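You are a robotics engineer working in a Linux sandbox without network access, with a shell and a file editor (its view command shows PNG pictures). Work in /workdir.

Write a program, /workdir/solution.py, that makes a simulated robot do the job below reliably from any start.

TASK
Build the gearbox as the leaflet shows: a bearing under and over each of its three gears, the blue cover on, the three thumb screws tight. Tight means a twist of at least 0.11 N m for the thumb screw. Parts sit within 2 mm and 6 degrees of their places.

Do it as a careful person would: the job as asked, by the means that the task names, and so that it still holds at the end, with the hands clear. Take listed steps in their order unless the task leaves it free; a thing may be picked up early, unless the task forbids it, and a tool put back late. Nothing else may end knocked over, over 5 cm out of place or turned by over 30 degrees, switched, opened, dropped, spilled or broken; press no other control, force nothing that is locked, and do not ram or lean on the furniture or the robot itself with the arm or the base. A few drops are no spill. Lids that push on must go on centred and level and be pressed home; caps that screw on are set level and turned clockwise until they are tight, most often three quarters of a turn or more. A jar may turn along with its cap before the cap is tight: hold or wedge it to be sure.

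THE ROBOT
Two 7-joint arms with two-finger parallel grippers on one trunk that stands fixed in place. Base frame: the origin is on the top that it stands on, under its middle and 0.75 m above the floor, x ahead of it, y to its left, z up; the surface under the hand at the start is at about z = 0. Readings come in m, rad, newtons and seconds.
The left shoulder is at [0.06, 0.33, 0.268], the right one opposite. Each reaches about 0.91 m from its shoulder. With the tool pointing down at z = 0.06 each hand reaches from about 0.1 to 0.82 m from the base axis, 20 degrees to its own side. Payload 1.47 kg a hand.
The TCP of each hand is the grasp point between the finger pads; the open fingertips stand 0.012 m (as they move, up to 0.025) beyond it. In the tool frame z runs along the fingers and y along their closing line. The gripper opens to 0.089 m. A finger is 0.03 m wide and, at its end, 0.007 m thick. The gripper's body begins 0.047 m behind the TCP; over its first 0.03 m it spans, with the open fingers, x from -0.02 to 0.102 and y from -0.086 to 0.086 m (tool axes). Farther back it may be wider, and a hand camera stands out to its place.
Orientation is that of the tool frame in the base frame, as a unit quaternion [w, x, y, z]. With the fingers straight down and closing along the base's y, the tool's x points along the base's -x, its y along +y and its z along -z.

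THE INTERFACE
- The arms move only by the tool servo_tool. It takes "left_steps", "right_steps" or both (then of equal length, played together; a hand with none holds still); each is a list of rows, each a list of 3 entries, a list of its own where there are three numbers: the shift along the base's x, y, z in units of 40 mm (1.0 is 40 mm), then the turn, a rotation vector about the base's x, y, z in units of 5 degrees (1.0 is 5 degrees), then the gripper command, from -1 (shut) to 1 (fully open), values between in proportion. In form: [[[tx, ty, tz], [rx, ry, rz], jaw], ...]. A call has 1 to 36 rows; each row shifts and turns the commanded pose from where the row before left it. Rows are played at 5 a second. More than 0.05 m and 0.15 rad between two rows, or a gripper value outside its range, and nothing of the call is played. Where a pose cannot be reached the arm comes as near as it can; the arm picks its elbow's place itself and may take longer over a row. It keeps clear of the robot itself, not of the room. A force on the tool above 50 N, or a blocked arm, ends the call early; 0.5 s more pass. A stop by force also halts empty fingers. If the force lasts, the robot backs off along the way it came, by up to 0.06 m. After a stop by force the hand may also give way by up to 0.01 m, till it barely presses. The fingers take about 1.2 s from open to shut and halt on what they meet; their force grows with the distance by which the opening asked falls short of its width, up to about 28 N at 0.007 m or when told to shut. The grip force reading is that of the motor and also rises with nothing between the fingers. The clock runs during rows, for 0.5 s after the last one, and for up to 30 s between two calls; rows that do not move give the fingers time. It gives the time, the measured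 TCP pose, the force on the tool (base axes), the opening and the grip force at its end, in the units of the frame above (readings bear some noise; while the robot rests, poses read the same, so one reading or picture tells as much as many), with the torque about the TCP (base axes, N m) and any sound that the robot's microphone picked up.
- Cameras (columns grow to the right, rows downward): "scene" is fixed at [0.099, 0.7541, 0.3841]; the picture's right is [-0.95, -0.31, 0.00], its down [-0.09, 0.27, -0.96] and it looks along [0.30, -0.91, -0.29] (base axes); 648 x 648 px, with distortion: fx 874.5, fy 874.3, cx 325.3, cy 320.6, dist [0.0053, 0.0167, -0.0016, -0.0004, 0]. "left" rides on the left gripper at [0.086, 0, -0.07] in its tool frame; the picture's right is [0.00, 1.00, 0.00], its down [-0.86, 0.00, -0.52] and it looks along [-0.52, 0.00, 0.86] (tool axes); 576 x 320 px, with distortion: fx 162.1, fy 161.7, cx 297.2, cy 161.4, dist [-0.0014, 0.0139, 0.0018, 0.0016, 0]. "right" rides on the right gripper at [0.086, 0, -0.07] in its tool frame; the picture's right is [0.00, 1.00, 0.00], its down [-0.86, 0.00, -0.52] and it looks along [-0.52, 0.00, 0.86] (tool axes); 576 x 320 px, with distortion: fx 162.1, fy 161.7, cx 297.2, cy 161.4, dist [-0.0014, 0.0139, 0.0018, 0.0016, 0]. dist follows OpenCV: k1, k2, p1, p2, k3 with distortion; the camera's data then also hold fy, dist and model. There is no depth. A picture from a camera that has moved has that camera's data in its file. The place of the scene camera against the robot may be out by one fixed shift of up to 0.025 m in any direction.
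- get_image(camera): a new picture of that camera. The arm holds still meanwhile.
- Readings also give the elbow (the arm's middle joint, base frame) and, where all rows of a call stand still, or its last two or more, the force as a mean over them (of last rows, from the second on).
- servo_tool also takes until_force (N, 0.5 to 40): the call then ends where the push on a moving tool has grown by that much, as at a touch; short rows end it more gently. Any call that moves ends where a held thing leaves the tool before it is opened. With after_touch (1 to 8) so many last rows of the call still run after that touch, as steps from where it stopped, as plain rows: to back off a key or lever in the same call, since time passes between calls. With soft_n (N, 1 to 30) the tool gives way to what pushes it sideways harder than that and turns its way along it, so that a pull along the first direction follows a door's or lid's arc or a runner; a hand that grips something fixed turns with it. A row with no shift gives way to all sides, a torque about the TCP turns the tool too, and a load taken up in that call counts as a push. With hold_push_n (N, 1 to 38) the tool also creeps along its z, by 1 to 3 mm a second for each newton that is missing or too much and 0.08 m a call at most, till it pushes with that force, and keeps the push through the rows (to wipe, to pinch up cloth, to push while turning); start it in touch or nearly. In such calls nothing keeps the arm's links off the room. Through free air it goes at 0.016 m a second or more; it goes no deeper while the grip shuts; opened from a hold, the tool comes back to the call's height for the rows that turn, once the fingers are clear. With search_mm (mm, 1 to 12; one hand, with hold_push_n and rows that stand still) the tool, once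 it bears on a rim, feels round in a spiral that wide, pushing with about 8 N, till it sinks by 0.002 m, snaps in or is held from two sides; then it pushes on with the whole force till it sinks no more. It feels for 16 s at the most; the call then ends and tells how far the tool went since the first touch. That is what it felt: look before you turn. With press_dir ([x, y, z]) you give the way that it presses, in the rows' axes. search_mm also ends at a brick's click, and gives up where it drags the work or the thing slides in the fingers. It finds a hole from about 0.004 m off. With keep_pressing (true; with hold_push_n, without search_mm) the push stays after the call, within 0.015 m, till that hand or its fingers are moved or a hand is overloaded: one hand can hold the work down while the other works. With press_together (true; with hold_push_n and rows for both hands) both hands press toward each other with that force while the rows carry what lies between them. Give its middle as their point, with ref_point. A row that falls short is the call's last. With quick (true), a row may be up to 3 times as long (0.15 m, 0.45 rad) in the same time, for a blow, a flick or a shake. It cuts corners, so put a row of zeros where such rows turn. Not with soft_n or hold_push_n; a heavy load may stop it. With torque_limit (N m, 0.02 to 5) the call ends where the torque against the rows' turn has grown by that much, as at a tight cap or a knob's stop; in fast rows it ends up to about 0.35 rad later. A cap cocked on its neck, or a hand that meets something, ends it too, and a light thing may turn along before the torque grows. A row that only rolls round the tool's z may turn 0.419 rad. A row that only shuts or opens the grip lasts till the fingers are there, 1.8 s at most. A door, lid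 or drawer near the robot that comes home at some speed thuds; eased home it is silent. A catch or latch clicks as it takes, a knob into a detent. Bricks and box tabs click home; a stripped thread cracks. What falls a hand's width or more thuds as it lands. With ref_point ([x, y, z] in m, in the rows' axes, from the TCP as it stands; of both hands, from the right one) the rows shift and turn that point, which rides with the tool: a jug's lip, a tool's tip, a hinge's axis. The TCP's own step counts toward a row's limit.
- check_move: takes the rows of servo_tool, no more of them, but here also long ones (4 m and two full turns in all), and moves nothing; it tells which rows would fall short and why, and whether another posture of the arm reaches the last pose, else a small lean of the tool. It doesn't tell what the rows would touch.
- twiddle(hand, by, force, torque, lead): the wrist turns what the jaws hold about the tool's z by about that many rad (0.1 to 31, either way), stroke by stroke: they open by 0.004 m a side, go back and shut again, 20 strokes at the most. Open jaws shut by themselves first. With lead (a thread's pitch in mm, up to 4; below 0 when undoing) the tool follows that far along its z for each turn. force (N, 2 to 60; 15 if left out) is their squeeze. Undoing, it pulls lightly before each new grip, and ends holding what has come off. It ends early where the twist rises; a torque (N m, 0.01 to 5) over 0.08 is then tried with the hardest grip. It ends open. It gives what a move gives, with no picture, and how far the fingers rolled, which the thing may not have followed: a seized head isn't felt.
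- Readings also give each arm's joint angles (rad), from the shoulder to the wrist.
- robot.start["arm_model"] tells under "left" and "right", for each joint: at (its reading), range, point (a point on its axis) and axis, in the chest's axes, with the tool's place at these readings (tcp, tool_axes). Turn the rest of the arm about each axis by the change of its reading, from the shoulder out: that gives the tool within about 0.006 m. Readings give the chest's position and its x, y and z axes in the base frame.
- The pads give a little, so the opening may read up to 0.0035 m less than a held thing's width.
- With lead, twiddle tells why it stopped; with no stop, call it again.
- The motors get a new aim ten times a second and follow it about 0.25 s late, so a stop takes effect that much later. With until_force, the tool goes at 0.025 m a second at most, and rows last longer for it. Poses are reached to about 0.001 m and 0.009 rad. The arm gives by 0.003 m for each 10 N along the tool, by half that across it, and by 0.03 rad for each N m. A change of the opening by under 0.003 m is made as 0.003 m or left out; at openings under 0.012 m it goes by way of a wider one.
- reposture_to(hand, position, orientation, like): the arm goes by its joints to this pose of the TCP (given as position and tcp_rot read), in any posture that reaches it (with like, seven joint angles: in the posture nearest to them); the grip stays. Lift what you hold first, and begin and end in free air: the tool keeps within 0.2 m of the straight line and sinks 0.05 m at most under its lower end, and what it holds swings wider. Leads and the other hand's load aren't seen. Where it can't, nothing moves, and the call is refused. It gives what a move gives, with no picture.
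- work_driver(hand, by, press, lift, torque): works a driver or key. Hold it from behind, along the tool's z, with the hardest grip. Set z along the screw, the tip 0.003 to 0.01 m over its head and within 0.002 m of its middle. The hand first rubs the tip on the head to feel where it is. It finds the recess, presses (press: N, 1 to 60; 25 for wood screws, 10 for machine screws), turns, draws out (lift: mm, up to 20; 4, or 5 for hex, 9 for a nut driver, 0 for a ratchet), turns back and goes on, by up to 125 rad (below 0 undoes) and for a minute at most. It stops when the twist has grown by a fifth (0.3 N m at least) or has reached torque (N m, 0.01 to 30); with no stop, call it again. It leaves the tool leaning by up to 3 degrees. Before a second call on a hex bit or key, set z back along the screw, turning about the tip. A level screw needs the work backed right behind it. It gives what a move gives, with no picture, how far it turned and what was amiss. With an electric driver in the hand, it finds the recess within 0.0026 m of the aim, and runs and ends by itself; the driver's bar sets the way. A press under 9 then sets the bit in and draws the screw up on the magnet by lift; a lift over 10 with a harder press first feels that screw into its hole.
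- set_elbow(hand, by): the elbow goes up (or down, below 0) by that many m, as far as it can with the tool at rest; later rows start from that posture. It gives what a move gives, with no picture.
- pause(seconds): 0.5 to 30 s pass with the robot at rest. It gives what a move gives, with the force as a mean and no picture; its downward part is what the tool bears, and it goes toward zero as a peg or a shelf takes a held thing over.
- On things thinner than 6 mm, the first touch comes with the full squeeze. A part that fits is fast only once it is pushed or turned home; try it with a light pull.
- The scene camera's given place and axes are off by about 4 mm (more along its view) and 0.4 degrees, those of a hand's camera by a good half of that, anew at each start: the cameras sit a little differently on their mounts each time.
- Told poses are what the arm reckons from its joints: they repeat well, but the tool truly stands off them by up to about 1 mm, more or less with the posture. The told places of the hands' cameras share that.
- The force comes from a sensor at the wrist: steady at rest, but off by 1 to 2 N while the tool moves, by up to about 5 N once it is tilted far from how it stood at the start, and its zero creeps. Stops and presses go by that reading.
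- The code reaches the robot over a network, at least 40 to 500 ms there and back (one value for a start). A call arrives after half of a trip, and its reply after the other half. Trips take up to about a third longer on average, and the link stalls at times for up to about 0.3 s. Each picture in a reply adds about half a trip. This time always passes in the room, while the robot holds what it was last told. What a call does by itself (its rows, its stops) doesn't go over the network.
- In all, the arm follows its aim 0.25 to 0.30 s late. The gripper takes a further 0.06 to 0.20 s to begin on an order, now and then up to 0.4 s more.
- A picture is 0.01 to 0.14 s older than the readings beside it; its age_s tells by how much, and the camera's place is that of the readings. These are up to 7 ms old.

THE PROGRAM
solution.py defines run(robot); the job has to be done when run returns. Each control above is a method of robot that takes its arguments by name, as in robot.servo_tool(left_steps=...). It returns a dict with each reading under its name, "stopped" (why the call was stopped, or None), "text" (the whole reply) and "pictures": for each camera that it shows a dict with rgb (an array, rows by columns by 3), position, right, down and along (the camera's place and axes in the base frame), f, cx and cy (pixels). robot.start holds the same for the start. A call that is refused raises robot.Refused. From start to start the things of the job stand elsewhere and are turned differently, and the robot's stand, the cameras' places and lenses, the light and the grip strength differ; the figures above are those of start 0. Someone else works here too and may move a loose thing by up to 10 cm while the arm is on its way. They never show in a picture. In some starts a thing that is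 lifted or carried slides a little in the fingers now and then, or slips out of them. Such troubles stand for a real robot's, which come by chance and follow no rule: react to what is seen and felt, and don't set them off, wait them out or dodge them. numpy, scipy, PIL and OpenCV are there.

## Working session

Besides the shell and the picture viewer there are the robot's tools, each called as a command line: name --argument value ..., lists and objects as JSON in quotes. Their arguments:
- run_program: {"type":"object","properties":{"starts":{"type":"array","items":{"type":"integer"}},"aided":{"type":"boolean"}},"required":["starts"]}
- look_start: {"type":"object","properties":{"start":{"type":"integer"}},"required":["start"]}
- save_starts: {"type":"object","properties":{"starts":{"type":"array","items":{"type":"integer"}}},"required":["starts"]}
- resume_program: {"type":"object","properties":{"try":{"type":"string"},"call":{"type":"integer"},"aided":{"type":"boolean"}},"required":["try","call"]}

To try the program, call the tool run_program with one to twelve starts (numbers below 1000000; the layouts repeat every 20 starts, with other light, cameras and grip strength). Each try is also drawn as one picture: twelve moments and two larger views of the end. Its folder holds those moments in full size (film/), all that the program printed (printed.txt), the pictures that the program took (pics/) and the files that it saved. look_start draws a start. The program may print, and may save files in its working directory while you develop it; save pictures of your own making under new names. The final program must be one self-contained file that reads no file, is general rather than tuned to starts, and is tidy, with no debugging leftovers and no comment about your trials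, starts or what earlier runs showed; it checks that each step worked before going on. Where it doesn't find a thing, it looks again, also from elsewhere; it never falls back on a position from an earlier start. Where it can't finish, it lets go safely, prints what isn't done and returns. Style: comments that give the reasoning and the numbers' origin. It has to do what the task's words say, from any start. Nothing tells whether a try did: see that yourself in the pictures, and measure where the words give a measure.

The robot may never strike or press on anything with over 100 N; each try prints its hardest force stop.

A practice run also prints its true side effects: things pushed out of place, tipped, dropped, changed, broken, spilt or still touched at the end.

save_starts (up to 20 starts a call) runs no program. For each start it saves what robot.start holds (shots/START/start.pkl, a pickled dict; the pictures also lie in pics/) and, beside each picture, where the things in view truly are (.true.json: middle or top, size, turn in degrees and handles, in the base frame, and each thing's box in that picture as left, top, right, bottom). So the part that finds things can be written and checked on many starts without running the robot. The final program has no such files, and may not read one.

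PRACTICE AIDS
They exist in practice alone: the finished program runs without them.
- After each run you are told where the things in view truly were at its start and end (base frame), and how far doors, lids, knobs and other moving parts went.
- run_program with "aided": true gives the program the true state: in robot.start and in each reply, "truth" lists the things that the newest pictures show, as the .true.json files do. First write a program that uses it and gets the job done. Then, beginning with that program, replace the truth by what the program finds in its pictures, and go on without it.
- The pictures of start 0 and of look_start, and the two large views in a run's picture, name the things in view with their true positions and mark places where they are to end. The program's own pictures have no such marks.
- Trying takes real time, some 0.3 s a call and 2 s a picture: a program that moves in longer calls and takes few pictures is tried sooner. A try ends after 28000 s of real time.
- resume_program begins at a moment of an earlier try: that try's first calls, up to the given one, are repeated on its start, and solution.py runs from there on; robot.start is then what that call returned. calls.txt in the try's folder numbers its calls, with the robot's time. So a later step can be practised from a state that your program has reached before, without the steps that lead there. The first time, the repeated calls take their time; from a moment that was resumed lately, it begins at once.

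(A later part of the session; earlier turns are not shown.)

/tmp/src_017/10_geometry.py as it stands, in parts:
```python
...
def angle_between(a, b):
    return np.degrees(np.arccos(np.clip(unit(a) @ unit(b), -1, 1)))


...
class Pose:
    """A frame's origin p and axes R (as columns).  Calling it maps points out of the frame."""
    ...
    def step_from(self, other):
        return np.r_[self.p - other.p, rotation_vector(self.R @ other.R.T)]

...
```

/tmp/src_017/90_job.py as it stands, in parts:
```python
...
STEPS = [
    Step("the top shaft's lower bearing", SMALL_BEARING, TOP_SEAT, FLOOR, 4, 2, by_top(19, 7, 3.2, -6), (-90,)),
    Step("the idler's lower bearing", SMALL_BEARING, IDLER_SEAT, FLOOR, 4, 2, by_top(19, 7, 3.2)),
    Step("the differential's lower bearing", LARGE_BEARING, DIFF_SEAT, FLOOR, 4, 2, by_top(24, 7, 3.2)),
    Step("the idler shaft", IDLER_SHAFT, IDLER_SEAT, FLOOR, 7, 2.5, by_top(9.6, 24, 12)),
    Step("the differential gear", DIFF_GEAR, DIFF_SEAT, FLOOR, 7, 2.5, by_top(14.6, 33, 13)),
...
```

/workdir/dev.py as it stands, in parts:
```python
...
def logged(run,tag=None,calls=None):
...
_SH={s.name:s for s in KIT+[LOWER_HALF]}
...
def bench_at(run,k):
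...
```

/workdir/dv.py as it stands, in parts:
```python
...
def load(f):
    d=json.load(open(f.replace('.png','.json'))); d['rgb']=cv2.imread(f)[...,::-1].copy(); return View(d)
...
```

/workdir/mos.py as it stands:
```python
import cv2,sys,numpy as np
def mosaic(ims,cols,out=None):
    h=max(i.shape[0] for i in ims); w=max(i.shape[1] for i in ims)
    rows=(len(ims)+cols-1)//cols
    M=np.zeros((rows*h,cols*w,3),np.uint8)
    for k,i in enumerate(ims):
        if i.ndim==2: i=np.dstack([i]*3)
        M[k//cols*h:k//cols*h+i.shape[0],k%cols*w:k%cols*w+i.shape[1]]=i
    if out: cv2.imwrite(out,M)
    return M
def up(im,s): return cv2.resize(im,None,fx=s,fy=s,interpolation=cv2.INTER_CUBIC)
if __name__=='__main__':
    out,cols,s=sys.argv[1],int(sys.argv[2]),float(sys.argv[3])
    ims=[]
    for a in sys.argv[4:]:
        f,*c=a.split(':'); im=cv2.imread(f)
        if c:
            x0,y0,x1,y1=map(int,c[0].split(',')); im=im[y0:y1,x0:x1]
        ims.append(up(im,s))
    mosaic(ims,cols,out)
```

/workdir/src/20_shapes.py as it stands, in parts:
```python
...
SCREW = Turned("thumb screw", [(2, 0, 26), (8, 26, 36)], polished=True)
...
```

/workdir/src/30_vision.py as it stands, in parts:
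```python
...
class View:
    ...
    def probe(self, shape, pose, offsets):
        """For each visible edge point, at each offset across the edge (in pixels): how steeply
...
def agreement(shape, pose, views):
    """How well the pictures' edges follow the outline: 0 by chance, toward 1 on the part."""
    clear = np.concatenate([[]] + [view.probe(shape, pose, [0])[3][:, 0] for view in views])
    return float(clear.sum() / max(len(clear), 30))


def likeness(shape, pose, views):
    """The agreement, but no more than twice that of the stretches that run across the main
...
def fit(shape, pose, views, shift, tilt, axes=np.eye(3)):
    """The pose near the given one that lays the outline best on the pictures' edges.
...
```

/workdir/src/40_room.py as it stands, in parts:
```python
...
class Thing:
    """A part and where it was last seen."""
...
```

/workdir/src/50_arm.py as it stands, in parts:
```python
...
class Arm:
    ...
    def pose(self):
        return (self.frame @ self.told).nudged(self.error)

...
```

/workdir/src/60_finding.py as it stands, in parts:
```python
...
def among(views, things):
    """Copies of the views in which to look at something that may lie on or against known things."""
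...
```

```bash
cd /workdir; cat src/80_handling.py src/90_job.py
```

```text
# ------------------------------------------------------------------------------- handling

class Plan:
    """One arm's way to take a thing, seen at `pose`, and to bring it to its goal."""

    def __init__(self, arm, grip, pose, opening, pick, place):
        self.arm, self.grip, self.pose, self.opening, self.pick, self.place = arm, grip, pose, opening, pick, place


def hover(tool, opening, top):
    """The pose backed off from `tool` until the fingers are above the height `top`."""
    lowest = tool(hand_points(round(opening))[0])[:, 2].min()
    return tool.moved(approach(tool) * max(top - lowest, 0) / approach(tool)[2])


def picks_for(grip, shape, pose, relief):
    """Where the hand can take a part with this grip: cost, opening and pose of the hand."""
    for spin in (0,) if shape is COVER else level_spin(pose) + np.arange(0, 360, 15):
        tool = grip.tool(pose, spin)
        lean, roll = angle_between(tool.axis, -Z), abs(angle_between(tool.R[:, 1], Z) - 90)
        for gap in (5.0, 2.5) if lean < 72 and roll < 35 else ():
            room = hand_room(tool, grip.opening(gap), relief)
            if room:
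                yield 4 - 2 * room + 2 * (gap < 5) + (lean / 40) ** 2 + (roll / 12) ** 2, grip.opening(gap), tool
                break


def ways_to_move(bench, thing, families, placings, relief):
    """Plans, with their costs, that take `thing` with a grip out of one of the families and bring
    it to one of the hand poses that placings(grip) offers."""
    shape = thing.shape
    poses = [thing.pose] + [thing.pose @ Pose(2 * shape.middle, HAND_DOWN)] * shape.reversible
    for pose, family in itertools.product(poses, families):
        for grip in family:
            picks = list(picks_for(grip, shape, pose, relief))
            places = list(placings(grip)) if picks else []
            for arm in bench.arms if places else ():
                ends = [(cost + strain(arm, tool), arm.polar(tool)[6], tool) for cost, tool in places]
                for cost, opening, pick in picks:
                    cost += grip.cost + strain(arm, pick) + (arm is not bench.busy)
                    cost += 4 * sum(abs(np.sum(pick.R * other.R)) > 2.7 for other in thing.failed)
                    wrist = arm.polar(pick)[6]
                    ranked = sorted(((cost + c + abs(w - wrist) / 150, tool) for c, w, tool in ends), key=lambda o: o[0])
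                    yield from ((c, Plan(arm, grip, pose, opening, pick, tool)) for c, tool in ranked[:6:2])
            if places:
                break


def plan_move(bench, thing, families, placings):
    """The easiest of those ways that an arm can follow; None if there is none."""
    relief, top, failed = bench.relief(thing), thing.pose(thing.shape.skin)[:, 2].max(), []
    options = sorted(ways_to_move(bench, thing, families, placings, relief), key=lambda o: o[0])

    def way(plan):
        arm, above = plan.arm, hover(plan.pick, plan.opening, top + 8)
        load = Thing(thing.shape, plan.pick.inverse() @ plan.pose)
        return (arm.route(arm.pose, above, relief, plan.opening, None) + straight(above, plan.pick)
                + arm.route(plan.pick, plan.place, relief, plan.opening, load))

    bench.use(bench.busy)
    for cost, plan in options:
        before = [other for other in failed if other.arm is plan.arm]
        if cost > 35 or len(before) == 30 or any(
                np.sum(other.pick.R * plan.pick.R) > 2.85 and np.sum(other.place.R * plan.place.R) > 2.7 for other in before):
            continue
        if plan.arm.foresee(way(plan), relief) and bench.use(plan.arm).can_follow(way(plan), relief):
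            trace("plan", thing.shape.name, plan.arm.side, cost, len(failed), "pick", lean_and_yaw(plan.pick.R), "place", lean_and_yaw(plan.place.R), plan.opening, plan.grip.width, plan.grip.held(plan.grip.at))
            return plan
        failed.append(plan)
    trace("no plan", thing.shape.name, len(options), len(failed))
    return None


def centred(shape, grip, pose):
    """What a part's pose in the hand becomes as the pads close on it and square it up."""
    if shape is COVER or grip.endwise:  # the pads lie on flat faces
        normal = pose.R[:, 2 * grip.endwise]
        square = swing(normal, Y * np.sign(normal[1]))
    else:
        square = swing(pose.axis, pose.axis * (1, 0, 1))
    return Pose(pose(grip.at) * (1, 0, 1), square @ pose.R) @ Pose(-grip.at)


def take(bench, thing, plan):
    """Picks a thing up; it is then the arm's load."""
    arm, shape = plan.arm, thing.shape
    above = hover(plan.pick, plan.opening, thing.pose(shape.skin)[:, 2].max() + 8)
    if not arm.travel(above, bench.relief(), plan.opening):
        raise Setback("the hand did not get to the %s" % shape.name)
    views = [arm.look()]
    if not on_post(thing):
        views = among(views, bench.things(thing))
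    still = fit(shape, thing.pose, views, (1, 1, 0), 0)
    trace("take", shape.name, still.p - thing.pose.p, agreement(shape, still, views), thing.score, views[0].registered)
    thing.failed.append(plan.pick)
    if agreement(shape, still, views) < 0.4 * thing.score or np.linalg.norm(still.p - thing.pose.p) > 2.5:
        raise Setback("the %s has moved" % shape.name)
    arm.settle(above, 0.7)
    way = plan.pick.p - above.p
    if arm.play(straight(arm.pose, plan.pick.moved(-unit(way) * 2), 2.5), until_force=5):
        arm.shift(above.p - arm.pose.p)
        raise Setback("the fingers met something beside the %s" % shape.name)
    arm.settle(plan.pick, 0.4)
    arm.set_opening(0)
    trace("gripped", arm.opening, arm.pose.step_from(plan.pick)[:3], arm.reply[arm.side + "_force"])
    if not -2.5 < arm.opening - plan.grip.width < 2.5:
        arm.set_opening(max(plan.opening, arm.opening + 4))
        arm.shift(-way)
        raise Setback("the fingers did not close on the %s as they should" % shape.name)
    bench.loose.remove(thing)
    arm.load = Thing(shape, centred(shape, plan.grip, arm.pose.inverse() @ plan.pose))
    arm.grip, arm.gripped = plan.grip, arm.opening
    arm.shift(Z * 12, 3.0)


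def measure_load(arm, view):
    """Sees how the part sits in the fingers.  Between the pads it can only have slid in their
    plane, and have turned about the line along which they close."""
    shape, tool = arm.load.shape, arm.pose_in(view)
    if abs(arm.opening - arm.gripped) > 1.5:
        arm.load.pose = arm.load.pose.moved(Z * 10)  # most likely down to a thinner stretch
        raise Setback("the %s has slid in the fingers" % shape.name)
    expected = tool @ arm.load.pose
    near = fit(shape, expected, [view], (0.6, 0.1, 0.5), (0.1, 1.0, 0.1), tool.R)
    slid = fit(shape, expected, [view], (2.0, 0.1, 2.5), (0.1, 7.0, 0.1), tool.R)
    scores = [agreement(shape, pose, [view]) for pose in (expected, near, slid)]
    trace("load", shape.name, arm.opening, np.array(scores), *[((tool.inverse() @ seen @ Pose(arm.grip.at)).step_from(arm.load.pose @ Pose(arm.grip.at)) * (1, 1, 1, 57, 57, 57))[[0, 2, 4]] for seen in (near, slid)], view.registered)
    LOG['notes'].append(dict(k='load', call=view.call, shape=shape.name, tool=_P(tool), load=_P(arm.load.pose), at=arm.grip.at))
    if scores[2] > max(0.35, scores[1] + 0.1):
        arm.load.pose = tool.inverse() @ slid


def let_go(arm, top):
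    """Opens the fingers a little and draws them up clear of the height `top`."""
    arm.set_opening(arm.grip.opening(2.5))
    arm.load = None
    arm.shift(hover(arm.pose, arm.opening, top + 10).p - arm.pose.p, 5.0)


def free_spots(relief, near):
    """The nearest few places on the mat that have 36 mm of room all round."""
    cells = np.array(list(itertools.product(range(-100, 101, 20), range(-220, 221, 20), [MAT])))
    around = np.concatenate([on_circle(np.arange(0, 360, 10)) * r for r in (0, 8, 16, 24, 32)])
    found = []
    for cell in sorted(cells[relief.headroom(cells[:, None] + around, 4) > -0.5], key=lambda c: np.linalg.norm(c - near)):
        if all(np.linalg.norm(cell - other) > 90 for other in found):
            found.append(cell)
    return found[:3]


def release_tilts(thing):
    """How far from upright a part may be let go, and still end up fit to be taken."""
    if thing.shape is SCREW:
        return 90, 105  # its head is the heavy end: it lies, or stands on that
    if thing.shape is TOP_SHAFT and thing.pose.axis[2] < -0.5:
        return 50, 75, 100  # upside down, it is turned over in two goes
    return (0,) if thing.shape in (IDLER_SHAFT, TOP_SHAFT, COVER) else (0, 20, 40, 55)


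def resting_places(thing, held, opening, spots, relief):
    """Hand poses, with their costs, at which a part held like this just touches the mat."""
    endwise, tilts = abs(held.axis[1]) > 0.7, release_tilts(thing)
    if endwise:  # it is let go lying, or, if it is a disc, tipped so that it falls flat
        tilts = (50,) if thing.shape.length < 15 else (90,)
    for tilt, sign in itertools.product(tilts, (1, -1)):
        R = (turn(X, sign * (90 - tilt)) if endwise else turn(Y, sign * tilt) @ swing(HAND_DOWN @ held.axis, Z)) @ HAND_DOWN
        middle, skin = held(thing.shape.middle) @ R.T, held(thing.shape.skin) @ R.T
        tool = Pose(-np.r_[middle[:2], skin[:, 2].min()], R)
        lean = angle_between(tool.axis, -Z)
        if lean < 72 and tool(np.concatenate(hand_points(round(opening))))[:, 2].min() > 1 and (tilt or sign > 0):
            for spot, yaw in itertools.product(spots, range(0, 360, 30)):
                place = Pose(spot, turn(Z, yaw)) @ tool
                if hand_room(place, opening, relief):
                    yield ((tilt - tilts[0]) / 12 + (lean / 40) ** 2
                           + np.linalg.norm(spot - thing.middle) / 150, place)


def set_down(bench, arm, place):
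    """Puts the load down on the mat, where it is a loose thing again."""
    if not arm.travel(place.moved(Z * 16), bench.relief()):
        raise Setback("the hand did not get to a free place")
    arm.look()
    arm.settle(place.moved(Z * 16), 0.7)
    if not arm.feel_down(13, 3.0, 2.0):
        arm.feel_down(16, 2.5)
    thing = Thing(arm.load.shape, arm.pose @ arm.load.pose)
    let_go(arm, thing.pose(thing.shape.skin)[:, 2].max())
    bench.loose.append(thing)


def lay_aside(bench, arm):
    """Gets rid of a load that could not be put in, so that it can be taken afresh."""
    relief, thing = bench.relief(), Thing(arm.load.shape, arm.pose @ arm.load.pose)
    places = resting_places(thing, arm.load.pose, arm.grip.opening(2.5), free_spots(relief, thing.middle), relief)
    ranked = sorted(places, key=lambda o: o[0] + strain(arm, o[1]) + np.linalg.norm(o[1].step_from(arm.pose)[3:]))
    for _, place in ranked[:12]:
        if arm.can_follow(arm.route(arm.pose, place, relief, arm.opening, arm.load), relief):
            return set_down(bench, arm, place)
    raise Stuck("there is no place to put the %s down" % thing.shape.name)


def rearrange(bench, thing, families, clearing=True):
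    """Brings a part that lies badly to a free place, the right way up or nearer to it.  If the hands
    cannot get at it, a part that lies close by is cleared away instead."""
    relief = bench.relief(thing)
    spots = free_spots(relief, thing.middle)
    plan = plan_move(bench, thing, families + any_grips(thing.shape),
                     lambda grip: resting_places(thing, grip.held, grip.opening(2.5), spots, relief))
    if not plan:
        others = [other for other in bench.loose if other is not thing and np.linalg.norm(other.middle - thing.middle) < 50 + 50 * (other.shape is COVER)]
        if not others or not clearing:
            raise Setback("the hands cannot get at the %s" % thing.shape.name)
        bench.examine(others[0])
        return others[0] in bench.loose and rearrange(bench, others[0], [], False)
    take(bench, thing, plan)
    set_down(bench, plan.arm, plan.place)


def feel_home(arm, goal, engaged, slack):
    """Lowers the load onto its seat, the hand to `goal`; they first meet `engaged` mm higher.
    Gives whether it got to within `slack` mm of there."""
    def short():
        return arm.pose.p[2] - goal.p[2] > slack

    def show(tag):
        trace("  feel", tag, arm.pose.p - goal.p, arm.reply[arm.side + "_force"], arm.opening)

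    arm.settle(goal.moved(Z * (arm.pose.p[2] - goal.p[2])), 0.5)
    if not arm.feel_down(arm.pose.p[2] - goal.p[2] - engaged - 2.5, pace=2.5):
        arm.settle(goal.moved(Z * (engaged + 2.5)), 0.3)
    show("start")
    for force, options in ((0, {}), (5, {}), (8, {"search_mm": 3}), (8, {"search_mm": 4})):
        if force:
            arm.press_down(force, **options)
            show((force, options))
        if short():
            arm.feel_down(arm.pose.p[2] - goal.p[2] + 1)
            show("down")
        if not short():
            return True
    return False

# -------------------------------------------------------------------------------- the job

class Step:
    """A part, its place in the lower half, how far above it the two first meet, how far short of
    it the part may be let go, the grips for it, and the ways round that the hand may stand."""

    def __init__(self, what, shape, seat, height, engaged, slack, grips, spins=(90, -90)):
        self.what, self.shape, self.place = what, shape, Pose((*seat, height))
        self.engaged, self.slack, self.spins = engaged, slack, spins
        self.families = [[grip] for grip in grips]


def by_top(width, top, depth, aside=0.0):
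    return [Grip(width, Z * top, depth, aside)]


GEARS, UPPER = FLOOR + 7, FLOOR + 17  # bearings are 7 mm high, gears 10 mm
SCREW_LOOSE, SCREW_HOME = 26.0, 21.5   # a screw's tip on the thread's start, and screwed home
PITCH, TIGHT = 0.7, 0.11               # an M4 thread; the twist in N m that the task asks for
# A lying screw is taken by the head with a corner of the pads, and the hand then swings by 90 degrees.
SCREW_GRIPS = [Grip(16, Z * 31, 4, -10 * np.sign(pitch), pitch) for pitch in (-70, -60, -45, -30, 30, 45, 60, 70)]
STEPS = [
    Step("the top shaft's lower bearing", SMALL_BEARING, TOP_SEAT, FLOOR, 4, 2, by_top(19, 7, 3.2, -6), (-90,)),
    Step("the idler's lower bearing", SMALL_BEARING, IDLER_SEAT, FLOOR, 4, 2, by_top(19, 7, 3.2)),
    Step("the differential's lower bearing", LARGE_BEARING, DIFF_SEAT, FLOOR, 4, 2, by_top(24, 7, 3.2)),
    Step("the idler shaft", IDLER_SHAFT, IDLER_SEAT, FLOOR, 7, 2.5, by_top(9.6, 24, 12)),
    Step("the differential gear", DIFF_GEAR, DIFF_SEAT, FLOOR, 7, 2.5, by_top(14.6, 33, 13)),
    Step("the top shaft", TOP_SHAFT, TOP_SEAT, FLOOR, 7, 2.5, by_top(9.6, 29, 9.5)),
    Step("the idler gear", IDLER_GEAR, IDLER_SEAT, GEARS, 17, 2.5, by_top(27, 10, 5.5)),
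    Step("the idler's upper bearing", SMALL_BEARING, IDLER_SEAT, UPPER, 7, 2.5, by_top(19, 7, 5)),
    Step("the top shaft's upper bearing", SMALL_BEARING, TOP_SEAT, UPPER, 27, 2.5, by_top(19, 7, 5)),
    Step("the differential's upper bearing", LARGE_BEARING, DIFF_SEAT, UPPER, 16, 2.5, by_top(24, 7, 5)),
    Step("the cover", COVER, (0, 0), WALL_RIM, 20, 1.5, [Grip(14, (0, 1.2, 32), 11.5, spin=s) for s in (90, -90)], (0,)),
] + [Step("thumb screw %d" % (i + 1), SCREW, boss, WALL_RIM + COVER_TOP - 9, 9, 3, SCREW_GRIPS, range(0, 360, 15))
     for i, boss in enumerate(BOSSES)]


def seatings(bench, step, grip, relief):
    """The hand's poses, with their costs, in which it can bring a part to its seat."""
    for spin in step.spins:
        tool = grip.tool(bench.housing.pose @ step.place, spin)
        room = hand_room(tool, grip.opening(2.5), relief) if step.shape is SCREW else 2
        if room:
            yield 4 - 2 * room + (angle_between(tool.axis, -Z) / 40) ** 2, tool


def put_in(bench, step, plan):
    """Carries the load to its seat, lowers it onto that and lets go."""
    arm, shape = plan.arm, step.shape
    if not arm.travel(plan.place.moved(Z * (step.engaged + 16)), bench.relief()):
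        raise Setback("the hand did not get to the housing")
    view = arm.look()
    measure_load(arm, view)
    carried = Thing(shape, arm.pose @ arm.load.pose)
    if shape is SCREW:
        cover = bench.housing.pose @ Pose(Z * WALL_RIM)
        hidden = without([view], blocks_of([carried] + [t for t in bench.built if t.shape is SCREW]))
        seen = fit(COVER, cover, hidden, (0.7, 0.7, 0), (0, 0, 0.5))
        trace("cover", seen.p, bearing_of(seen.R[:, 0]), agreement(COVER, seen, hidden), view.registered)
        bench.housing.pose = seen @ Pose(-Z * WALL_RIM)
    else:
        hidden = without([view], blocks_of(bench.built + [carried]))
        bench.housing.pose = fit(LOWER_HALF, bench.housing.pose, hidden, (0.5, 0.5, 0), (0, 0, 0.5))
        trace("housing", bench.housing.pose.p, bearing_of(bench.housing.pose.R[:, 0]), agreement(LOWER_HALF, bench.housing.pose, hidden), view.registered)
    seat = bench.housing.pose @ step.place
    if shape is not COVER:
        held = plan.place @ arm.load.pose
        seat = Pose(seat.p, swing(held.axis, Z) @ held.R)
    goal = seat @ arm.load.pose.inverse()
    if angle_between(goal.axis, plan.place.axis) > 12:
        raise Setback("the %s has turned in the fingers" % shape.name)
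    if not feel_home(arm, goal, step.engaged, step.slack):
        arm.shift(goal.p + Z * (step.engaged + 10) - arm.pose.p, 3.0)
        raise Setback("%s does not go in" % step.what)
    let_go(arm, seat(shape.skin)[:, 2].max() + step.slack)
    return seat


def check_seated(bench, step, seat):
    """Looks at the part from two sides; if it is not in its place, it counts as loose again."""
    shape = step.shape
    if shape is SCREW:  # let go, it drops until it meets the thread
        seat = Pose((*seat.p[:2], SCREW_LOOSE))
    thing = Thing(shape, seat)
    views = bench.close_views(thing.middle, 2, 95.0)
    seen = fit(shape, seat, views, 1.2, 3)
    off = (seen @ Pose(shape.middle)).step_from(seat @ Pose(shape.middle))
    trace("seated", shape.name, off * (1, 1, 1, 57, 57, 57), agreement(shape, seat, views), agreement(shape, seen, views))
    LOG['notes'].append(dict(k='seated', calls=[v.call for v in views], shape=shape.name, seat=_P(seat)))
    bench.built.append(thing)


def fit_part(bench, step):
    near = None
    for _ in range(8):
        try:
            if bench.busy.load:
                lay_aside(bench, bench.busy)
            thing = bench.find(step.shape, near)
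            trace("found", step.what, thing.middle, thing.pose.axis, thing.score)
            relief = bench.relief(thing)
            plan = plan_move(bench, thing, step.families, lambda grip: seatings(bench, step, grip, relief))
            if not plan:
                rearrange(bench, thing, step.families)
                continue
            take(bench, thing, plan)
            return check_seated(bench, step, put_in(bench, step, plan))
        except Setback as setback:
            print("Again:", setback)
            trace("SETBACK", setback, bench.busy.pose.p)
            near = bench.busy.pose.p
    raise Stuck("%s could not be put in" % step.what)


HEAD_GRIP = Grip(16, Z * 36, 7)


def straddle(bench, arm, screw):
    """Measures a screw that stands in its hole, and sets the open fingers round its head with
    the wrist in the middle of its range."""
    def hand():
        return Pose(HEAD_GRIP.tool(screw.pose).p, upright_hand(arm.azimuth(screw.middle) + 200))

    if not arm.travel(hand().moved(Z * 14), bench.relief(), HEAD_GRIP.opening(4.5)):
        raise Setback("the hand did not get to the screw")
    view = arm.look()
    screw.pose = fit(SCREW, screw.pose, [view], (0.7, 0.7, 2), 0)
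    screw.pose.p[2] = np.clip(screw.pose.p[2], SCREW_HOME, SCREW_LOOSE + 2)
    trace("screw", screw.pose.p, agreement(SCREW, screw.pose, [view]), view.registered)
    arm.settle(hand().moved(Z * 10), 0.4)
    if arm.feel_down(10):
        raise Setback("the fingers met something beside the screw")
    arm.settle(hand(), 0.4)


def try_twist(arm):
    """Turns the head clockwise with the hardest grip; gives the highest twist read at rest.
    The pads begin to slip at about 0.15 N m, and then ride over a corner every 22 degrees."""
    zero, most = arm.twist, 0.0
    arm.set_opening(0)
    seen = []
    for step in range(25):
        arm.play([Pose(arm.pose.p, turn(Z, -3) @ arm.pose.R)])
        most = max(most, arm.twist - zero)
        seen.append(arm.twist)
        if most > TIGHT + 0.025 or (step >= 2 and most < 0.035):
            break
    trace("twist", zero, seen, arm.opening, arm.reply[arm.side + "_grip_force"], arm.reply[arm.side + "_force"])
    arm.set_opening(HEAD_GRIP.opening(4.5))
    return most


def tighten(bench, screw):
    arm = bench.use(bench.handiest(screw.middle))
    for _ in range(8):
        try:
            straddle(bench, arm, screw)
            if try_twist(arm) > TIGHT + 0.005:
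                return
            arm.read(arm.robot.twiddle(hand=arm.side, by=31.0, torque=TIGHT, lead=PITCH))
        except Setback as setback:
            print("Again:", setback)
            trace("SETBACK", setback, bench.busy.pose.p)
    raise Stuck("a screw does not come tight")
```

```bash
cd /workdir; cat wrap.py dev.py exp/parts.py exp/twid.py build.sh ed.py calls.py; ls runs; ls exp
```

```text
# ======================= development wrapper (not part of the final program)
import pickle as _pk, time as _tm, traceback as _tb
np.set_printoptions(suppress=True, precision=2, linewidth=220)
LOG = dict(views=[], notes=[], calls=[])
class _Robot:
    def __init__(s, r): s._r = r; s.start = r.start; s.Refused = r.Refused; s.n = 0; s.t = 0; s.wall = {}; s.base = 0
    def __getattr__(s, name):
        f = getattr(s._r, name)
        def call(**kw):
            t0 = _tm.time(); out = f(**kw); s.n += 1
            s.wall[name] = s.wall.get(name, 0) + _tm.time() - t0
            s.t = out.get('time', s.t)
            if name != 'get_image': LOG['calls'].append(dict(n=s.n + s.base, name=name, kw=kw, text=out['text'] if name == 'check_move' else None, out={k: v for k, v in out.items() if k not in ('pictures', 'truth', 'text')}))
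            ex = [l for l in out['text'].split('\n') if not l.startswith(('left', 'right', 'chest', 'time', 'head pan', 'stops so far') + tuple(SEEN))] if name not in ('get_image', 'check_move') else []
            ex = [l.replace("the force on the tool changed by as much as was asked; the commanded pose now lies on the row's line, as far along as the tool got", 'TOUCH') for l in ex]
            SEEN.update(l for l in ex if l.startswith('hardest'))
            if ex and ex != ['x'] and not (len(ex) == 1 and 'TOUCH' in ex[0]): print('   #%d %s:' % (s.n + s.base, name), ' | '.join(ex)[:500], file=TR, flush=True)
            return out
        return call
SEEN = set()
TR = open('trace.txt', 'w')
def say(*a): print('#%d t%.0f' % (ROBOT.n + ROBOT.base, ROBOT.t), *a, file=TR, flush=True)
_snap = Arm.snap
_last = []
def _flush():
    for v in _last:
        LOG['views'].append(dict(call=v.call, side=v.side, opening=v.opening, p=v.pose.p, R=v.pose.R, p0=v.before.p, R0=v.before.R, mp=v.mount.p, mR=v.mount.R, reg=v.registered, tag=getattr(v, 'tag', ''),
                focal=v.focal, centre=v.centre, lens=v.lens, free=cv2.imencode('.png', (v.free * 255).astype(np.uint8))[1].tobytes()))
    _last.clear()
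def _logged_snap(arm):
    _flush()
    v = _snap(arm); v.call = ROBOT.n + ROBOT.base; v.side = arm.side; v.opening = arm.opening; v.before = v.pose; v.mount = arm.mount
    _last.append(v); return v
Arm.snap = _logged_snap
def dump():
    _flush(); _pk.dump(LOG, open('log.pkl', 'wb'))
def wrapped(main):
    def run(robot):
        global ROBOT
        ROBOT = _Robot(robot); t0 = _tm.time()
        try: main(ROBOT)
        except Exception as e: _tb.print_exc(file=TR); TR.flush(); print('EXC', repr(e)[:150])
        finally:
            dump(); print('calls', ROBOT.n, 'sim', ROBOT.t, 'wall %.0f' % (_tm.time() - t0), 'cpu %.0f' % _tm.process_time(), {k: round(v) for k, v in ROBOT.wall.items()})
    return run
def _f(x): return round(float(x), 2) if isinstance(x, (float, np.floating)) else '%s/%.0f' % (np.degrees(x[0][:2]).round(), x[1]) if isinstance(x, tuple) and len(x) == 2 and isinstance(x[0], np.ndarray) else x
def trace(*a): say(*map(_f, a))
_SH = {s.name: s for s in KIT + [LOWER_HALF]}
def _P(p): return (p.p, p.R)
def _T(t): return t and (t.shape.name, _P(t.pose), t.score)
def _U(t): return t and Thing(_SH[t[0]], Pose(*t[1]), t[2])
def checkpoint(b, k):
    LOG['notes'].append(dict(k=k, call=ROBOT.n + getattr(ROBOT, 'base', 0), busy=b.busy.side, housing=_T(b.housing), loose=[_T(t) for t in b.loose], built=[_T(t) for t in b.built],
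        arms=[dict(frame=_P(a.frame), mount=_P(a.mount), foot=a.foot, error=a.error, asked=a.asked, load=_T(a.load), reply={k: v for k, v in a.reply.items() if k not in ('pictures', 'truth', 'arm_model')}) for a in b.arms]))
    say('=== checkpoint', k); dump()
def restore(robot, run, k):
    c = [n for n in _pk.load(open('/workdir/runs/%s/log.pkl' % run, 'rb'))['notes'] if n['k'] == k][-1]
    robot.start = _pk.load(open('/workdir/shots/0/start.pkl', 'rb')); robot.base = c['call']
    b = Bench(robot); b.housing = _U(c['housing']); b.loose = [_U(t) for t in c['loose']]; b.built = [_U(t) for t in c['built']]
    for a, d in zip(b.arms, c['arms']):
        a.frame, a.mount, a.error, a.asked, a.load = Pose(*d["frame"]), Pose(*d["mount"]), d['error'], d['asked'], _U(d['load']); a.read(d['reply'])
        if a.side == c['busy']: b.busy = a
    return b
import glob,pickle,json,time
import os
if os.path.exists("/workdir/view/a.png"): os.remove("/workdir/view/a.png")
for _f in sorted(glob.glob('/workdir/src/*.py')): exec(compile(open(_f).read(),_f,'exec'))
from mos import mosaic, up
np.set_printoptions(suppress=True,precision=2,linewidth=200)
def show(ims,cols,out='view/a.png'): mosaic([np.ascontiguousarray(i[...,::-1]) if i.ndim==3 else i for i in ims],cols,out)
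def overlay(v,items,centre=None,half=38,s=4,gamma=0.8):
    c=v.project(centre if centre is not None else items[0][1](items[0][0].middle)); c0=np.round(c).astype(int)
    im=up(cv2.getRectSubPix(v.rgb,(2*half+1,2*half+1),(float(c0[0]),float(c0[1]))),s)
    im=(255*(im/255.)**gamma).astype(np.uint8)
    for sh,pose in items:
        _,uv,_n,seen=v.outline(sh,pose.p[None],pose.R[None]); seen&=sample(v.free,uv)>0.99
        for q in uv[seen]:
            x,y=((q-c0+half+0.5)*s-0.5); cv2.circle(im,(int(round(x)),int(round(y))),1,(255,0,255),-1)
    return im
def oldviews(run,board=(350,-75,0)):
    out=[]
    for l in pickle.load(open(f'runs/{run}/log.pkl','rb')):
        if l['cam']=='scene': continue
        v=View(l['pic'],Pose(board).inverse()@told_camera(l['pic'])); v.free[185:]=0; v.register(False); v.tag=l['tag']; out.append(v)
    return out
def truth(s):
    T={}
    for c in ['scene','left','right']:
        for t in json.load(open(f'shots/{s%20}/pics/000_{c}.true.json'))['things']: T[(t['name'],tuple(t['centre']))]=t
    return list(T.values())
def board_of(s):
    c=[t for t in truth(s) if t['name']=='lower gearbox half'][0]['centre']; return np.array([c[0],c[1]-0.006,0])*1e3
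def logged(run,tag=None,calls=None):
    out=[]; D=pickle.load(open(f'runs/{run}/log.pkl','rb'))['views']
    F=sorted([f for f in glob.glob(f"runs/{run}/pics/*.png") if '/000_' not in f],key=lambda f:int(os.path.basename(f).split('_')[0]))[-len(D):]
    assert len(F)==len(D),(len(F),len(D))
    for d,f in zip(D,F):
        if tag and d['tag']!=tag: continue
        if calls is not None and d['call'] not in calls: continue
        v=View(dict(rgb=cv2.imread(f)[...,::-1].copy(),f=d['focal'][0],fy=d['focal'][1],cx=d['centre'][0],cy=d['centre'][1],dist=d['lens']),Pose(d['p'],d['R']))
        v.free=(cv2.imdecode(np.frombuffer(d['free'],np.uint8),0)/255).astype(np.float32)
        v.registered,v.call,v.side,v.opening,v.tag=d['reg'],d['call'],d['side'],d['opening'],d['tag']; v.before=Pose(d['p0'],d['R0']); v.mount=Pose(d['mp'],d['mR'])
        out.append(v)
    return out
def trace(*a): print(*[round(float(x),2) if isinstance(x,(float,np.floating)) else '%s/%.0f'%(np.degrees(x[0][:2]).round(),x[1]) if isinstance(x,tuple) and len(x)==2 and isinstance(x[0],np.ndarray) else x for x in a])
class FakeRobot:
    def __init__(s,start): s.start=pickle.load(open(f'/workdir/shots/{start%20}/start.pkl','rb'))
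    def check_move(s,**k): return dict(text='')
_SH={s.name:s for s in KIT+[LOWER_HALF]}
def _U(t): return t and Thing(_SH[t[0]],Pose(*t[1]),t[2])
def bench_at(run,k):
    c=[n for n in pickle.load(open('/workdir/runs/%s/log.pkl'%run,'rb'))['notes'] if n['k']==k][-1]
    b=Bench(FakeRobot(int(run.split('start')[1]))); b.housing=_U(c['housing']); b.loose=[_U(t) for t in c['loose']]; b.built=[_U(t) for t in c['built']]
    for a,d in zip(b.arms,c['arms']):
        a.frame,a.mount,a.error,a.asked,a.load=Pose(*d['frame']),Pose(*d['mount']),d['error'],d['asked'],_U(d['load']); a.read(d['reply'])
        if a.side==c['busy']: b.busy=a
    b.park=lambda arm:None
    return b
def main(robot):
    b=Bench(robot); b.prepare()
    for t in b.loose:
        if 'bearing' not in t.shape.name: trace(t.shape.name,t.middle+b.arms[0].frame.inverse().p,t.pose.axis,t.score)
    trace('MISSING',[s.name for s in b.missing()])
    for k,step in enumerate(STEPS):
        checkpoint(b,k); fit_part(b,step)
    for k,t in enumerate(b.built[-3:]):
        checkpoint(b,14+k); tighten(b,t)
    checkpoint(b,17)
    b.park(b.busy)
run=wrapped(main)
def main(robot):
    b=restore(robot,'012_start1',12)
    screw=b.built[-1]; screw.pose.p[2]=26
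    arm=b.use(b.handiest(screw.middle)); arm.raise_elbow()
    grip=Grip(16,Z*36,7)
    tool=min((grip.tool(screw.pose,s) for s in range(0,360,15)),key=lambda t:abs(arm.polar(t)[6]-180))
    arm.travel(tool.moved(Z*20),b.relief(),26.0)
    def see():
        v=arm.look(); s=fit(SCREW,screw.pose,[v],(0.7,0.7,2.5),0); trace('screw',s.p,agreement(SCREW,s,[v]),'arm',arm.pose.p,lean_and_yaw(arm.pose.R),arm.opening,arm.angles); return s
    screw.pose=Pose((*see().p[:2],26)); tool=Pose((*screw.pose.p[:2],tool.p[2]),tool.R)
    arm.settle(tool.moved(Z*12),0.4); arm.feel_down(12); arm.settle(tool,0.3)
    see()
    n=0
    for i in range(6):
        r=robot.twiddle(hand=arm.side,by=31.0,force=15,torque=0.15,lead=1.0); arm.read(r)
        trace(r['left_force'],r['left_torque'])
        screw.pose=see()
        n+=bool(r['stopped'])
        if n==2: break
    # twist against angle
    tool=min((grip.tool(screw.pose,s) for s in range(0,360,5)),key=lambda t:abs(arm.polar(t)[6]-220))
    arm.play(straight(arm.pose,tool)); arm.look(); arm.settle(tool,0.3)
    arm.set_opening(0); trace('grip',arm.opening,arm.reply['left_force'],arm.reply['left_torque'])
    for i in range(40):
        d=-1 if i<5 else -3
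        p=arm.pose; r=robot.servo_tool(left_steps=[[[0,0,0],[0,0,d/5],-1]]); arm.read(r)
        trace(i,lean_and_yaw(arm.pose.R),r['left_force'],r['left_torque'],arm.opening)
        if abs(r['left_torque'][2])>0.6: break
    arm.set_opening(26); see()
    arm.shift(Z*30)
run=wrapped(main)
#!/bin/bash
# build.sh [exp/file.py]  -> solution.py (with the dev wrapper if an experiment is named)
cd /workdir
if [ -n "$1" ]; then cat src/*.py wrap.py "$1" > solution.py; else cat src/*.py > solution.py; fi
python3 -c "import ast;ast.parse(open('solution.py').read())" && wc -l solution.py
def sub(p,*pairs):
    s=open(p).read()
    for a,b in zip(pairs[::2],pairs[1::2]):
        assert s.count(a)==1,(p,a[:60],s.count(a)); s=s.replace(a,b)
    open(p,'w').write(s)
def between(p,a,b):
    s=open(p).read(); i=s.index(a); return s[i:s.index(b,i)] if b else s[i:]
import pickle,sys,numpy as np
r,a,b=sys.argv[1],int(sys.argv[2]),int(sys.argv[3])
for c in pickle.load(open(f'/workdir/runs/{r}/log.pkl','rb'))['calls']:
    if a<=c['n']<=b:
        o,kw=c['out'],c['kw']
        s='left' if 'left_steps' in kw or kw.get('hand')=='left' else 'right'
        rows=kw.get(s+'_steps',[])
        print(c['n'],c['name'],s,len(rows),(np.sum([x[0] for x in rows],0)*40).round(1) if rows else '',round(rows[-1][2],2) if rows else '',{k:v for k,v in kw.items() if 'steps' not in k and k!='press_dir'},'->',
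          c['text'][:300] if c['text'] else (o['time'],o[s+'_position'],o[s+'_force'],o[s+'_gripper_width'],o[s+'_joint angles'] if len(sys.argv)>4 else '',str(o['stopped'])[:30]))
002_start1
003_start0
004_start0
005_start0
006_start0
007_start0
008_start0
009_start0
009_start1
010_start0
010_start1
011_start1
011_start2
012_start0
012_start1
012_start2
012_start3
013_start0
014_start0
014_start2
015_start1
016_start1
017_start0
017_start2
017_start4
017_start5
017_start6
017_start7
017_start8
017_start9
ik.py
parts.py
survey.py
twid.py
```

```bash
cd /workdir; cat > /tmp/ev_seat.py <<'EOF'
import sys; sys.path.insert(0,'/workdir')
from dev import *
res={}
for run in ['017_start0','017_start8','017_start9','017_start5','017_start7','017_start2','017_start4']:
    L=pickle.load(open(f'runs/{run}/log.pkl','rb'))
    notes=[n for n in L['notes'] if n['k']=='seated']
    for k,n in enumerate(notes):
        try: b=bench_at(run,k)
        except Exception as e: continue
        views=logged(run,calls=n['calls'])
        shape=_SH[n['shape']]; seat=Pose(*n['seat'])
        others=[b.housing]+b.built
        vs=among(views,others)
        a0=agreement(shape,seat,vs)
        near=fit(shape,seat,vs,0.5,1.0); a1=agreement(shape,near,vs)
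        far=fit(shape,seat,vs,2.0,6); a2=agreement(shape,far,vs)
        off=(far@Pose(shape.middle)).step_from(seat@Pose(shape.middle))
        line=f"{run[4:]} {k:2d} {shape.name:18s} seat {a0:.2f} near {a1:.2f} like {likeness(shape,near,vs):.2f} far {a2:.2f} off {np.linalg.norm(off[:3]):.1f} tilt {angle_between(far.axis,seat.axis):.1f} n {sum(len(v.probe(shape,near,[0])[0]) for v in vs)}"
        if k+1<len(STEPS):
            st=STEPS[k+1]; p=b.housing.pose@st.place
            if st.shape is SCREW: p.p[2]=26
            vs=among(views,others+[Thing(shape,seat)])
            nn=fit(st.shape,p,vs,0.5,1.0)
            line+=f" | absent {st.shape.name:18s} {agreement(st.shape,nn,vs):.2f}"
        res.setdefault(k,[]).append(line)
for k in res:
    for l in res[k]: print(l)
EOF
python3 /tmp/ev_seat.py
```

```text
Traceback (most recent call last):
  File "/tmp/ev_seat.py", line 11, in <module>
    shape=_SH[n['shape']]; seat=Pose(*n['seat'])
          ^^^
NameError: name '_SH' is not defined
```

```bash
cd /workdir; sed -i 's/^from dev import \*/exec(open("\/workdir\/dev.py").read())/' /tmp/ev_seat.py; python3 /tmp/ev_seat.py
```

```text
start0  0 small bearing      seat 0.83 near 0.81 like 0.81 far 0.79 off 1.6 tilt 4.1 n 72 | absent small bearing      0.16
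start8  0 small bearing      seat 0.79 near 0.80 like 0.80 far 0.79 off 1.3 tilt 1.4 n 67 | absent small bearing      0.13
start9  0 small bearing      seat 0.84 near 0.81 like 0.81 far 0.81 off 1.4 tilt 3.1 n 72 | absent small bearing      0.19
start5  0 small bearing      seat 0.84 near 0.85 like 0.85 far 0.84 off 0.9 tilt 2.8 n 65 | absent small bearing      0.22
start7  0 small bearing      seat 0.74 near 0.75 like 0.75 far 0.60 off 2.2 tilt 6.2 n 65 | absent small bearing      0.18
start2  0 small bearing      seat 0.73 near 0.71 like 0.71 far 0.61 off 2.8 tilt 7.6 n 67 | absent small bearing      0.11
start4  0 small bearing      seat 0.83 near 0.81 like 0.81 far 0.81 off 1.8 tilt 2.3 n 69 | absent small bearing      0.18
start0  1 small bearing      seat 0.77 near 0.76 like 0.76 far 0.56 off 3.0 tilt 3.8 n 68 | absent large bearing      0.12
start8  1 small bearing      seat 0.78 near 0.78 like 0.78 far 0.79 off 1.6 tilt 1.7 n 68 | absent large bearing      0.15
start9  1 small bearing      seat 0.80 near 0.82 like 0.82 far 0.82 off 1.2 tilt 4.6 n 66 | absent large bearing      0.20
start5  1 small bearing      seat 0.89 near 0.87 like 0.87 far 0.88 off 1.0 tilt 3.6 n 69 | absent large bearing      0.21
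start7  1 small bearing      seat 0.75 near 0.73 like 0.73 far 0.63 off 2.4 tilt 4.0 n 61 | absent large bearing      0.17
start4  1 small bearing      seat 0.84 near 0.82 like 0.82 far 0.80 off 2.2 tilt 4.2 n 67 | absent large bearing      0.20
start0  2 large bearing      seat 0.70 near 0.74 like 0.74 far 0.60 off 3.2 tilt 6.1 n 91 | absent idler shaft        0.02
start8  2 large bearing      seat 0.78 near 0.77 like 0.77 far 0.74 off 1.5 tilt 4.5 n 91 | absent idler shaft        0.05
start9  2 large bearing      seat 0.76 near 0.76 like 0.76 far 0.75 off 2.5 tilt 5.2 n 93 | absent idler shaft        -0.02
start5  2 large bearing      seat 0.79 near 0.80 like 0.80 far 0.79 off 1.0 tilt 5.0 n 92 | absent idler shaft        0.03
start7  2 large bearing      seat 0.75 near 0.75 like 0.75 far 0.68 off 2.3 tilt 5.2 n 89 | absent idler shaft        0.04
start4  2 large bearing      seat 0.83 near 0.80 like 0.80 far 0.82 off 1.1 tilt 4.4 n 96 | absent idler shaft        -0.00
start0  3 idler shaft        seat 0.25 near 0.26 like 0.22 far 0.32 off 1.4 tilt 2.0 n 10 | absent differential gear  0.05
start8  3 idler shaft        seat 0.22 near 0.22 like 0.00 far 0.23 off 1.0 tilt 0.6 n 8 | absent differential gear  0.06
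start9  3 idler shaft        seat 0.01 near 0.01 like -0.01 far 0.02 off 0.5 tilt 0.7 n 6 | absent differential gear  0.16
start5  3 idler shaft        seat 0.21 near 0.22 like 0.22 far 0.22 off 0.4 tilt 0.9 n 7 | absent differential gear  0.16
start7  3 idler shaft        seat 0.18 near 0.17 like -0.01 far 0.14 off 1.4 tilt 0.6 n 8 | absent differential gear  0.01
start4  3 idler shaft        seat 0.15 near 0.12 like 0.12 far 0.13 off 0.5 tilt 0.7 n 5 | absent differential gear  0.11
start0  4 differential gear  seat 0.90 near 0.92 like 0.92 far 0.92 off 0.5 tilt 1.2 n 191 | absent top shaft          -0.04
start8  4 differential gear  seat 0.92 near 0.92 like 0.92 far 0.92 off 0.5 tilt 1.1 n 187 | absent top shaft          -0.03
start9  4 differential gear  seat 0.93 near 0.93 like 0.93 far 0.93 off 1.0 tilt 0.6 n 187 | absent top shaft          -0.04
start5  4 differential gear  seat 0.93 near 0.93 like 0.93 far 0.93 off 1.2 tilt 0.6 n 186 | absent top shaft          -0.04
start7  4 differential gear  seat 0.92 near 0.93 like 0.93 far 0.93 off 0.8 tilt 1.9 n 184 | absent top shaft          -0.08
start4  4 differential gear  seat 0.93 near 0.94 like 0.94 far 0.94 off 0.3 tilt 0.5 n 192 | absent top shaft          -0.06
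start0  5 top shaft          seat 0.55 near 0.57 like 0.57 far 0.56 off 0.4 tilt 0.8 n 85 | absent idler gear         0.10
start8  5 top shaft          seat 0.52 near 0.49 like 0.22 far 0.50 off 0.3 tilt 0.5 n 51 | absent idler gear         0.13
start9  5 top shaft          seat 0.53 near 0.56 like 0.41 far 0.58 off 1.4 tilt 2.8 n 59 | absent idler gear         0.09
start5  5 top shaft          seat 0.48 near 0.53 like 0.35 far 0.51 off 1.7 tilt 2.3 n 57 | absent idler gear         0.10
start7  5 top shaft          seat 0.48 near 0.47 like -0.02 far 0.48 off 1.1 tilt 0.8 n 58 | absent idler gear         0.10
start4  5 top shaft          seat 0.48 near 0.53 like 0.44 far 0.58 off 1.8 tilt 1.8 n 60 | absent idler gear         0.10
start0  6 idler gear         seat 0.51 near 0.52 like 0.46 far 0.56 off 0.4 tilt 5.7 n 91 | absent small bearing      0.14
start8  6 idler gear         seat 0.48 near 0.53 like 0.53 far 0.52 off 0.6 tilt 2.9 n 87 | absent small bearing      -0.01
start9  6 idler gear         seat 0.51 near 0.49 like 0.15 far 0.55 off 0.6 tilt 3.5 n 94 | absent small bearing      -0.01
start5  6 idler gear         seat 0.43 near 0.44 like 0.32 far 0.41 off 2.1 tilt 1.8 n 89 | absent small bearing      0.01
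start4  6 idler gear         seat 0.36 near 0.37 like 0.28 far 0.39 off 1.2 tilt 5.4 n 90 | absent small bearing      0.10
start0  7 small bearing      seat 0.74 near 0.74 like 0.74 far 0.65 off 5.5 tilt 0.6 n 81 | absent small bearing      0.15
start8  7 small bearing      seat 0.64 near 0.65 like 0.65 far 0.62 off 1.1 tilt 0.9 n 75 | absent small bearing      0.11
start9  7 small bearing      seat 0.69 near 0.66 like 0.66 far 0.78 off 2.3 tilt 0.8 n 71 | absent small bearing      0.32
start5  7 small bearing      seat 0.76 near 0.74 like 0.74 far 0.79 off 4.6 tilt 8.4 n 81 | absent small bearing      0.17
start4  7 small bearing      seat 0.65 near 0.67 like 0.67 far 0.78 off 2.1 tilt 4.8 n 70 | absent small bearing      0.27
start0  8 small bearing      seat 0.29 near 0.32 like 0.17 far 0.51 off 1.4 tilt 3.0 n 15 | absent large bearing      0.26
start8  8 small bearing      seat 0.41 near 0.34 like 0.34 far 0.28 off 0.7 tilt 1.6 n 16 | absent large bearing      0.06
start9  8 small bearing      seat 0.35 near 0.27 like 0.08 far 0.27 off 0.4 tilt 0.9 n 12 | absent large bearing      0.22
start5  8 small bearing      seat 0.36 near 0.33 like 0.25 far 0.23 off 1.4 tilt 3.3 n 11 | absent large bearing      0.14
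start0  9 large bearing      seat 0.81 near 0.79 like 0.79 far 0.78 off 1.7 tilt 6.8 n 120 | absent cover              0.08
start8  9 large bearing      seat 0.62 near 0.71 like 0.71 far 0.69 off 1.7 tilt 6.4 n 122 | absent cover              0.06
start9  9 large bearing      seat 0.81 near 0.82 like 0.82 far 0.80 off 1.3 tilt 3.0 n 124 | absent cover              0.09
start5  9 large bearing      seat 0.75 near 0.78 like 0.78 far 0.75 off 1.7 tilt 6.9 n 127 | absent cover              0.01
start0 10 cover              seat 0.80 near 0.80 like 0.80 far 0.80 off 0.4 tilt 0.4 n 238 | absent thumb screw        0.13
start8 10 cover              seat 0.75 near 0.79 like 0.79 far 0.79 off 0.8 tilt 0.7 n 272 | absent thumb screw        0.07
start9 10 cover              seat 0.77 near 0.78 like 0.78 far 0.78 off 0.5 tilt 0.1 n 229 | absent thumb screw        0.16
start5 10 cover              seat 0.79 near 0.79 like 0.79 far 0.78 off 0.6 tilt 0.4 n 227 | absent thumb screw        -0.01
start0 11 thumb screw        seat 0.71 near 0.77 like 0.77 far 0.78 off 0.4 tilt 3.2 n 56 | absent thumb screw        0.08
start8 11 thumb screw        seat 0.54 near 0.64 like 0.64 far 0.73 off 2.9 tilt 1.1 n 43 | absent thumb screw        0.08
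start9 11 thumb screw        seat 0.75 near 0.74 like 0.74 far 0.75 off 1.2 tilt 4.5 n 58 | absent thumb screw        0.12
start5 11 thumb screw        seat 0.74 near 0.74 like 0.74 far 0.74 off 0.4 tilt 2.8 n 59 | absent thumb screw        0.07
start0 12 thumb screw        seat 0.69 near 0.70 like 0.70 far 0.74 off 0.9 tilt 1.8 n 58 | absent thumb screw        0.06
start8 12 thumb screw        seat 0.78 near 0.80 like 0.80 far 0.79 off 1.3 tilt 0.4 n 39 | absent thumb screw        0.06
start9 12 thumb screw        seat 0.80 near 0.85 like 0.85 far 0.87 off 1.7 tilt 4.3 n 40 | absent thumb screw        0.07
start5 12 thumb screw        seat 0.69 near 0.75 like 0.75 far 0.78 off 1.7 tilt 3.7 n 53 | absent thumb screw        0.14
start0 13 thumb screw        seat 0.79 near 0.83 like 0.83 far 0.89 off 1.6 tilt 4.2 n 41
start8 13 thumb screw        seat 0.73 near 0.84 like 0.84 far 0.83 off 0.9 tilt 2.7 n 48
start9 13 thumb screw        seat 0.79 near 0.85 like 0.85 far 0.86 off 1.0 tilt 2.1 n 37
```

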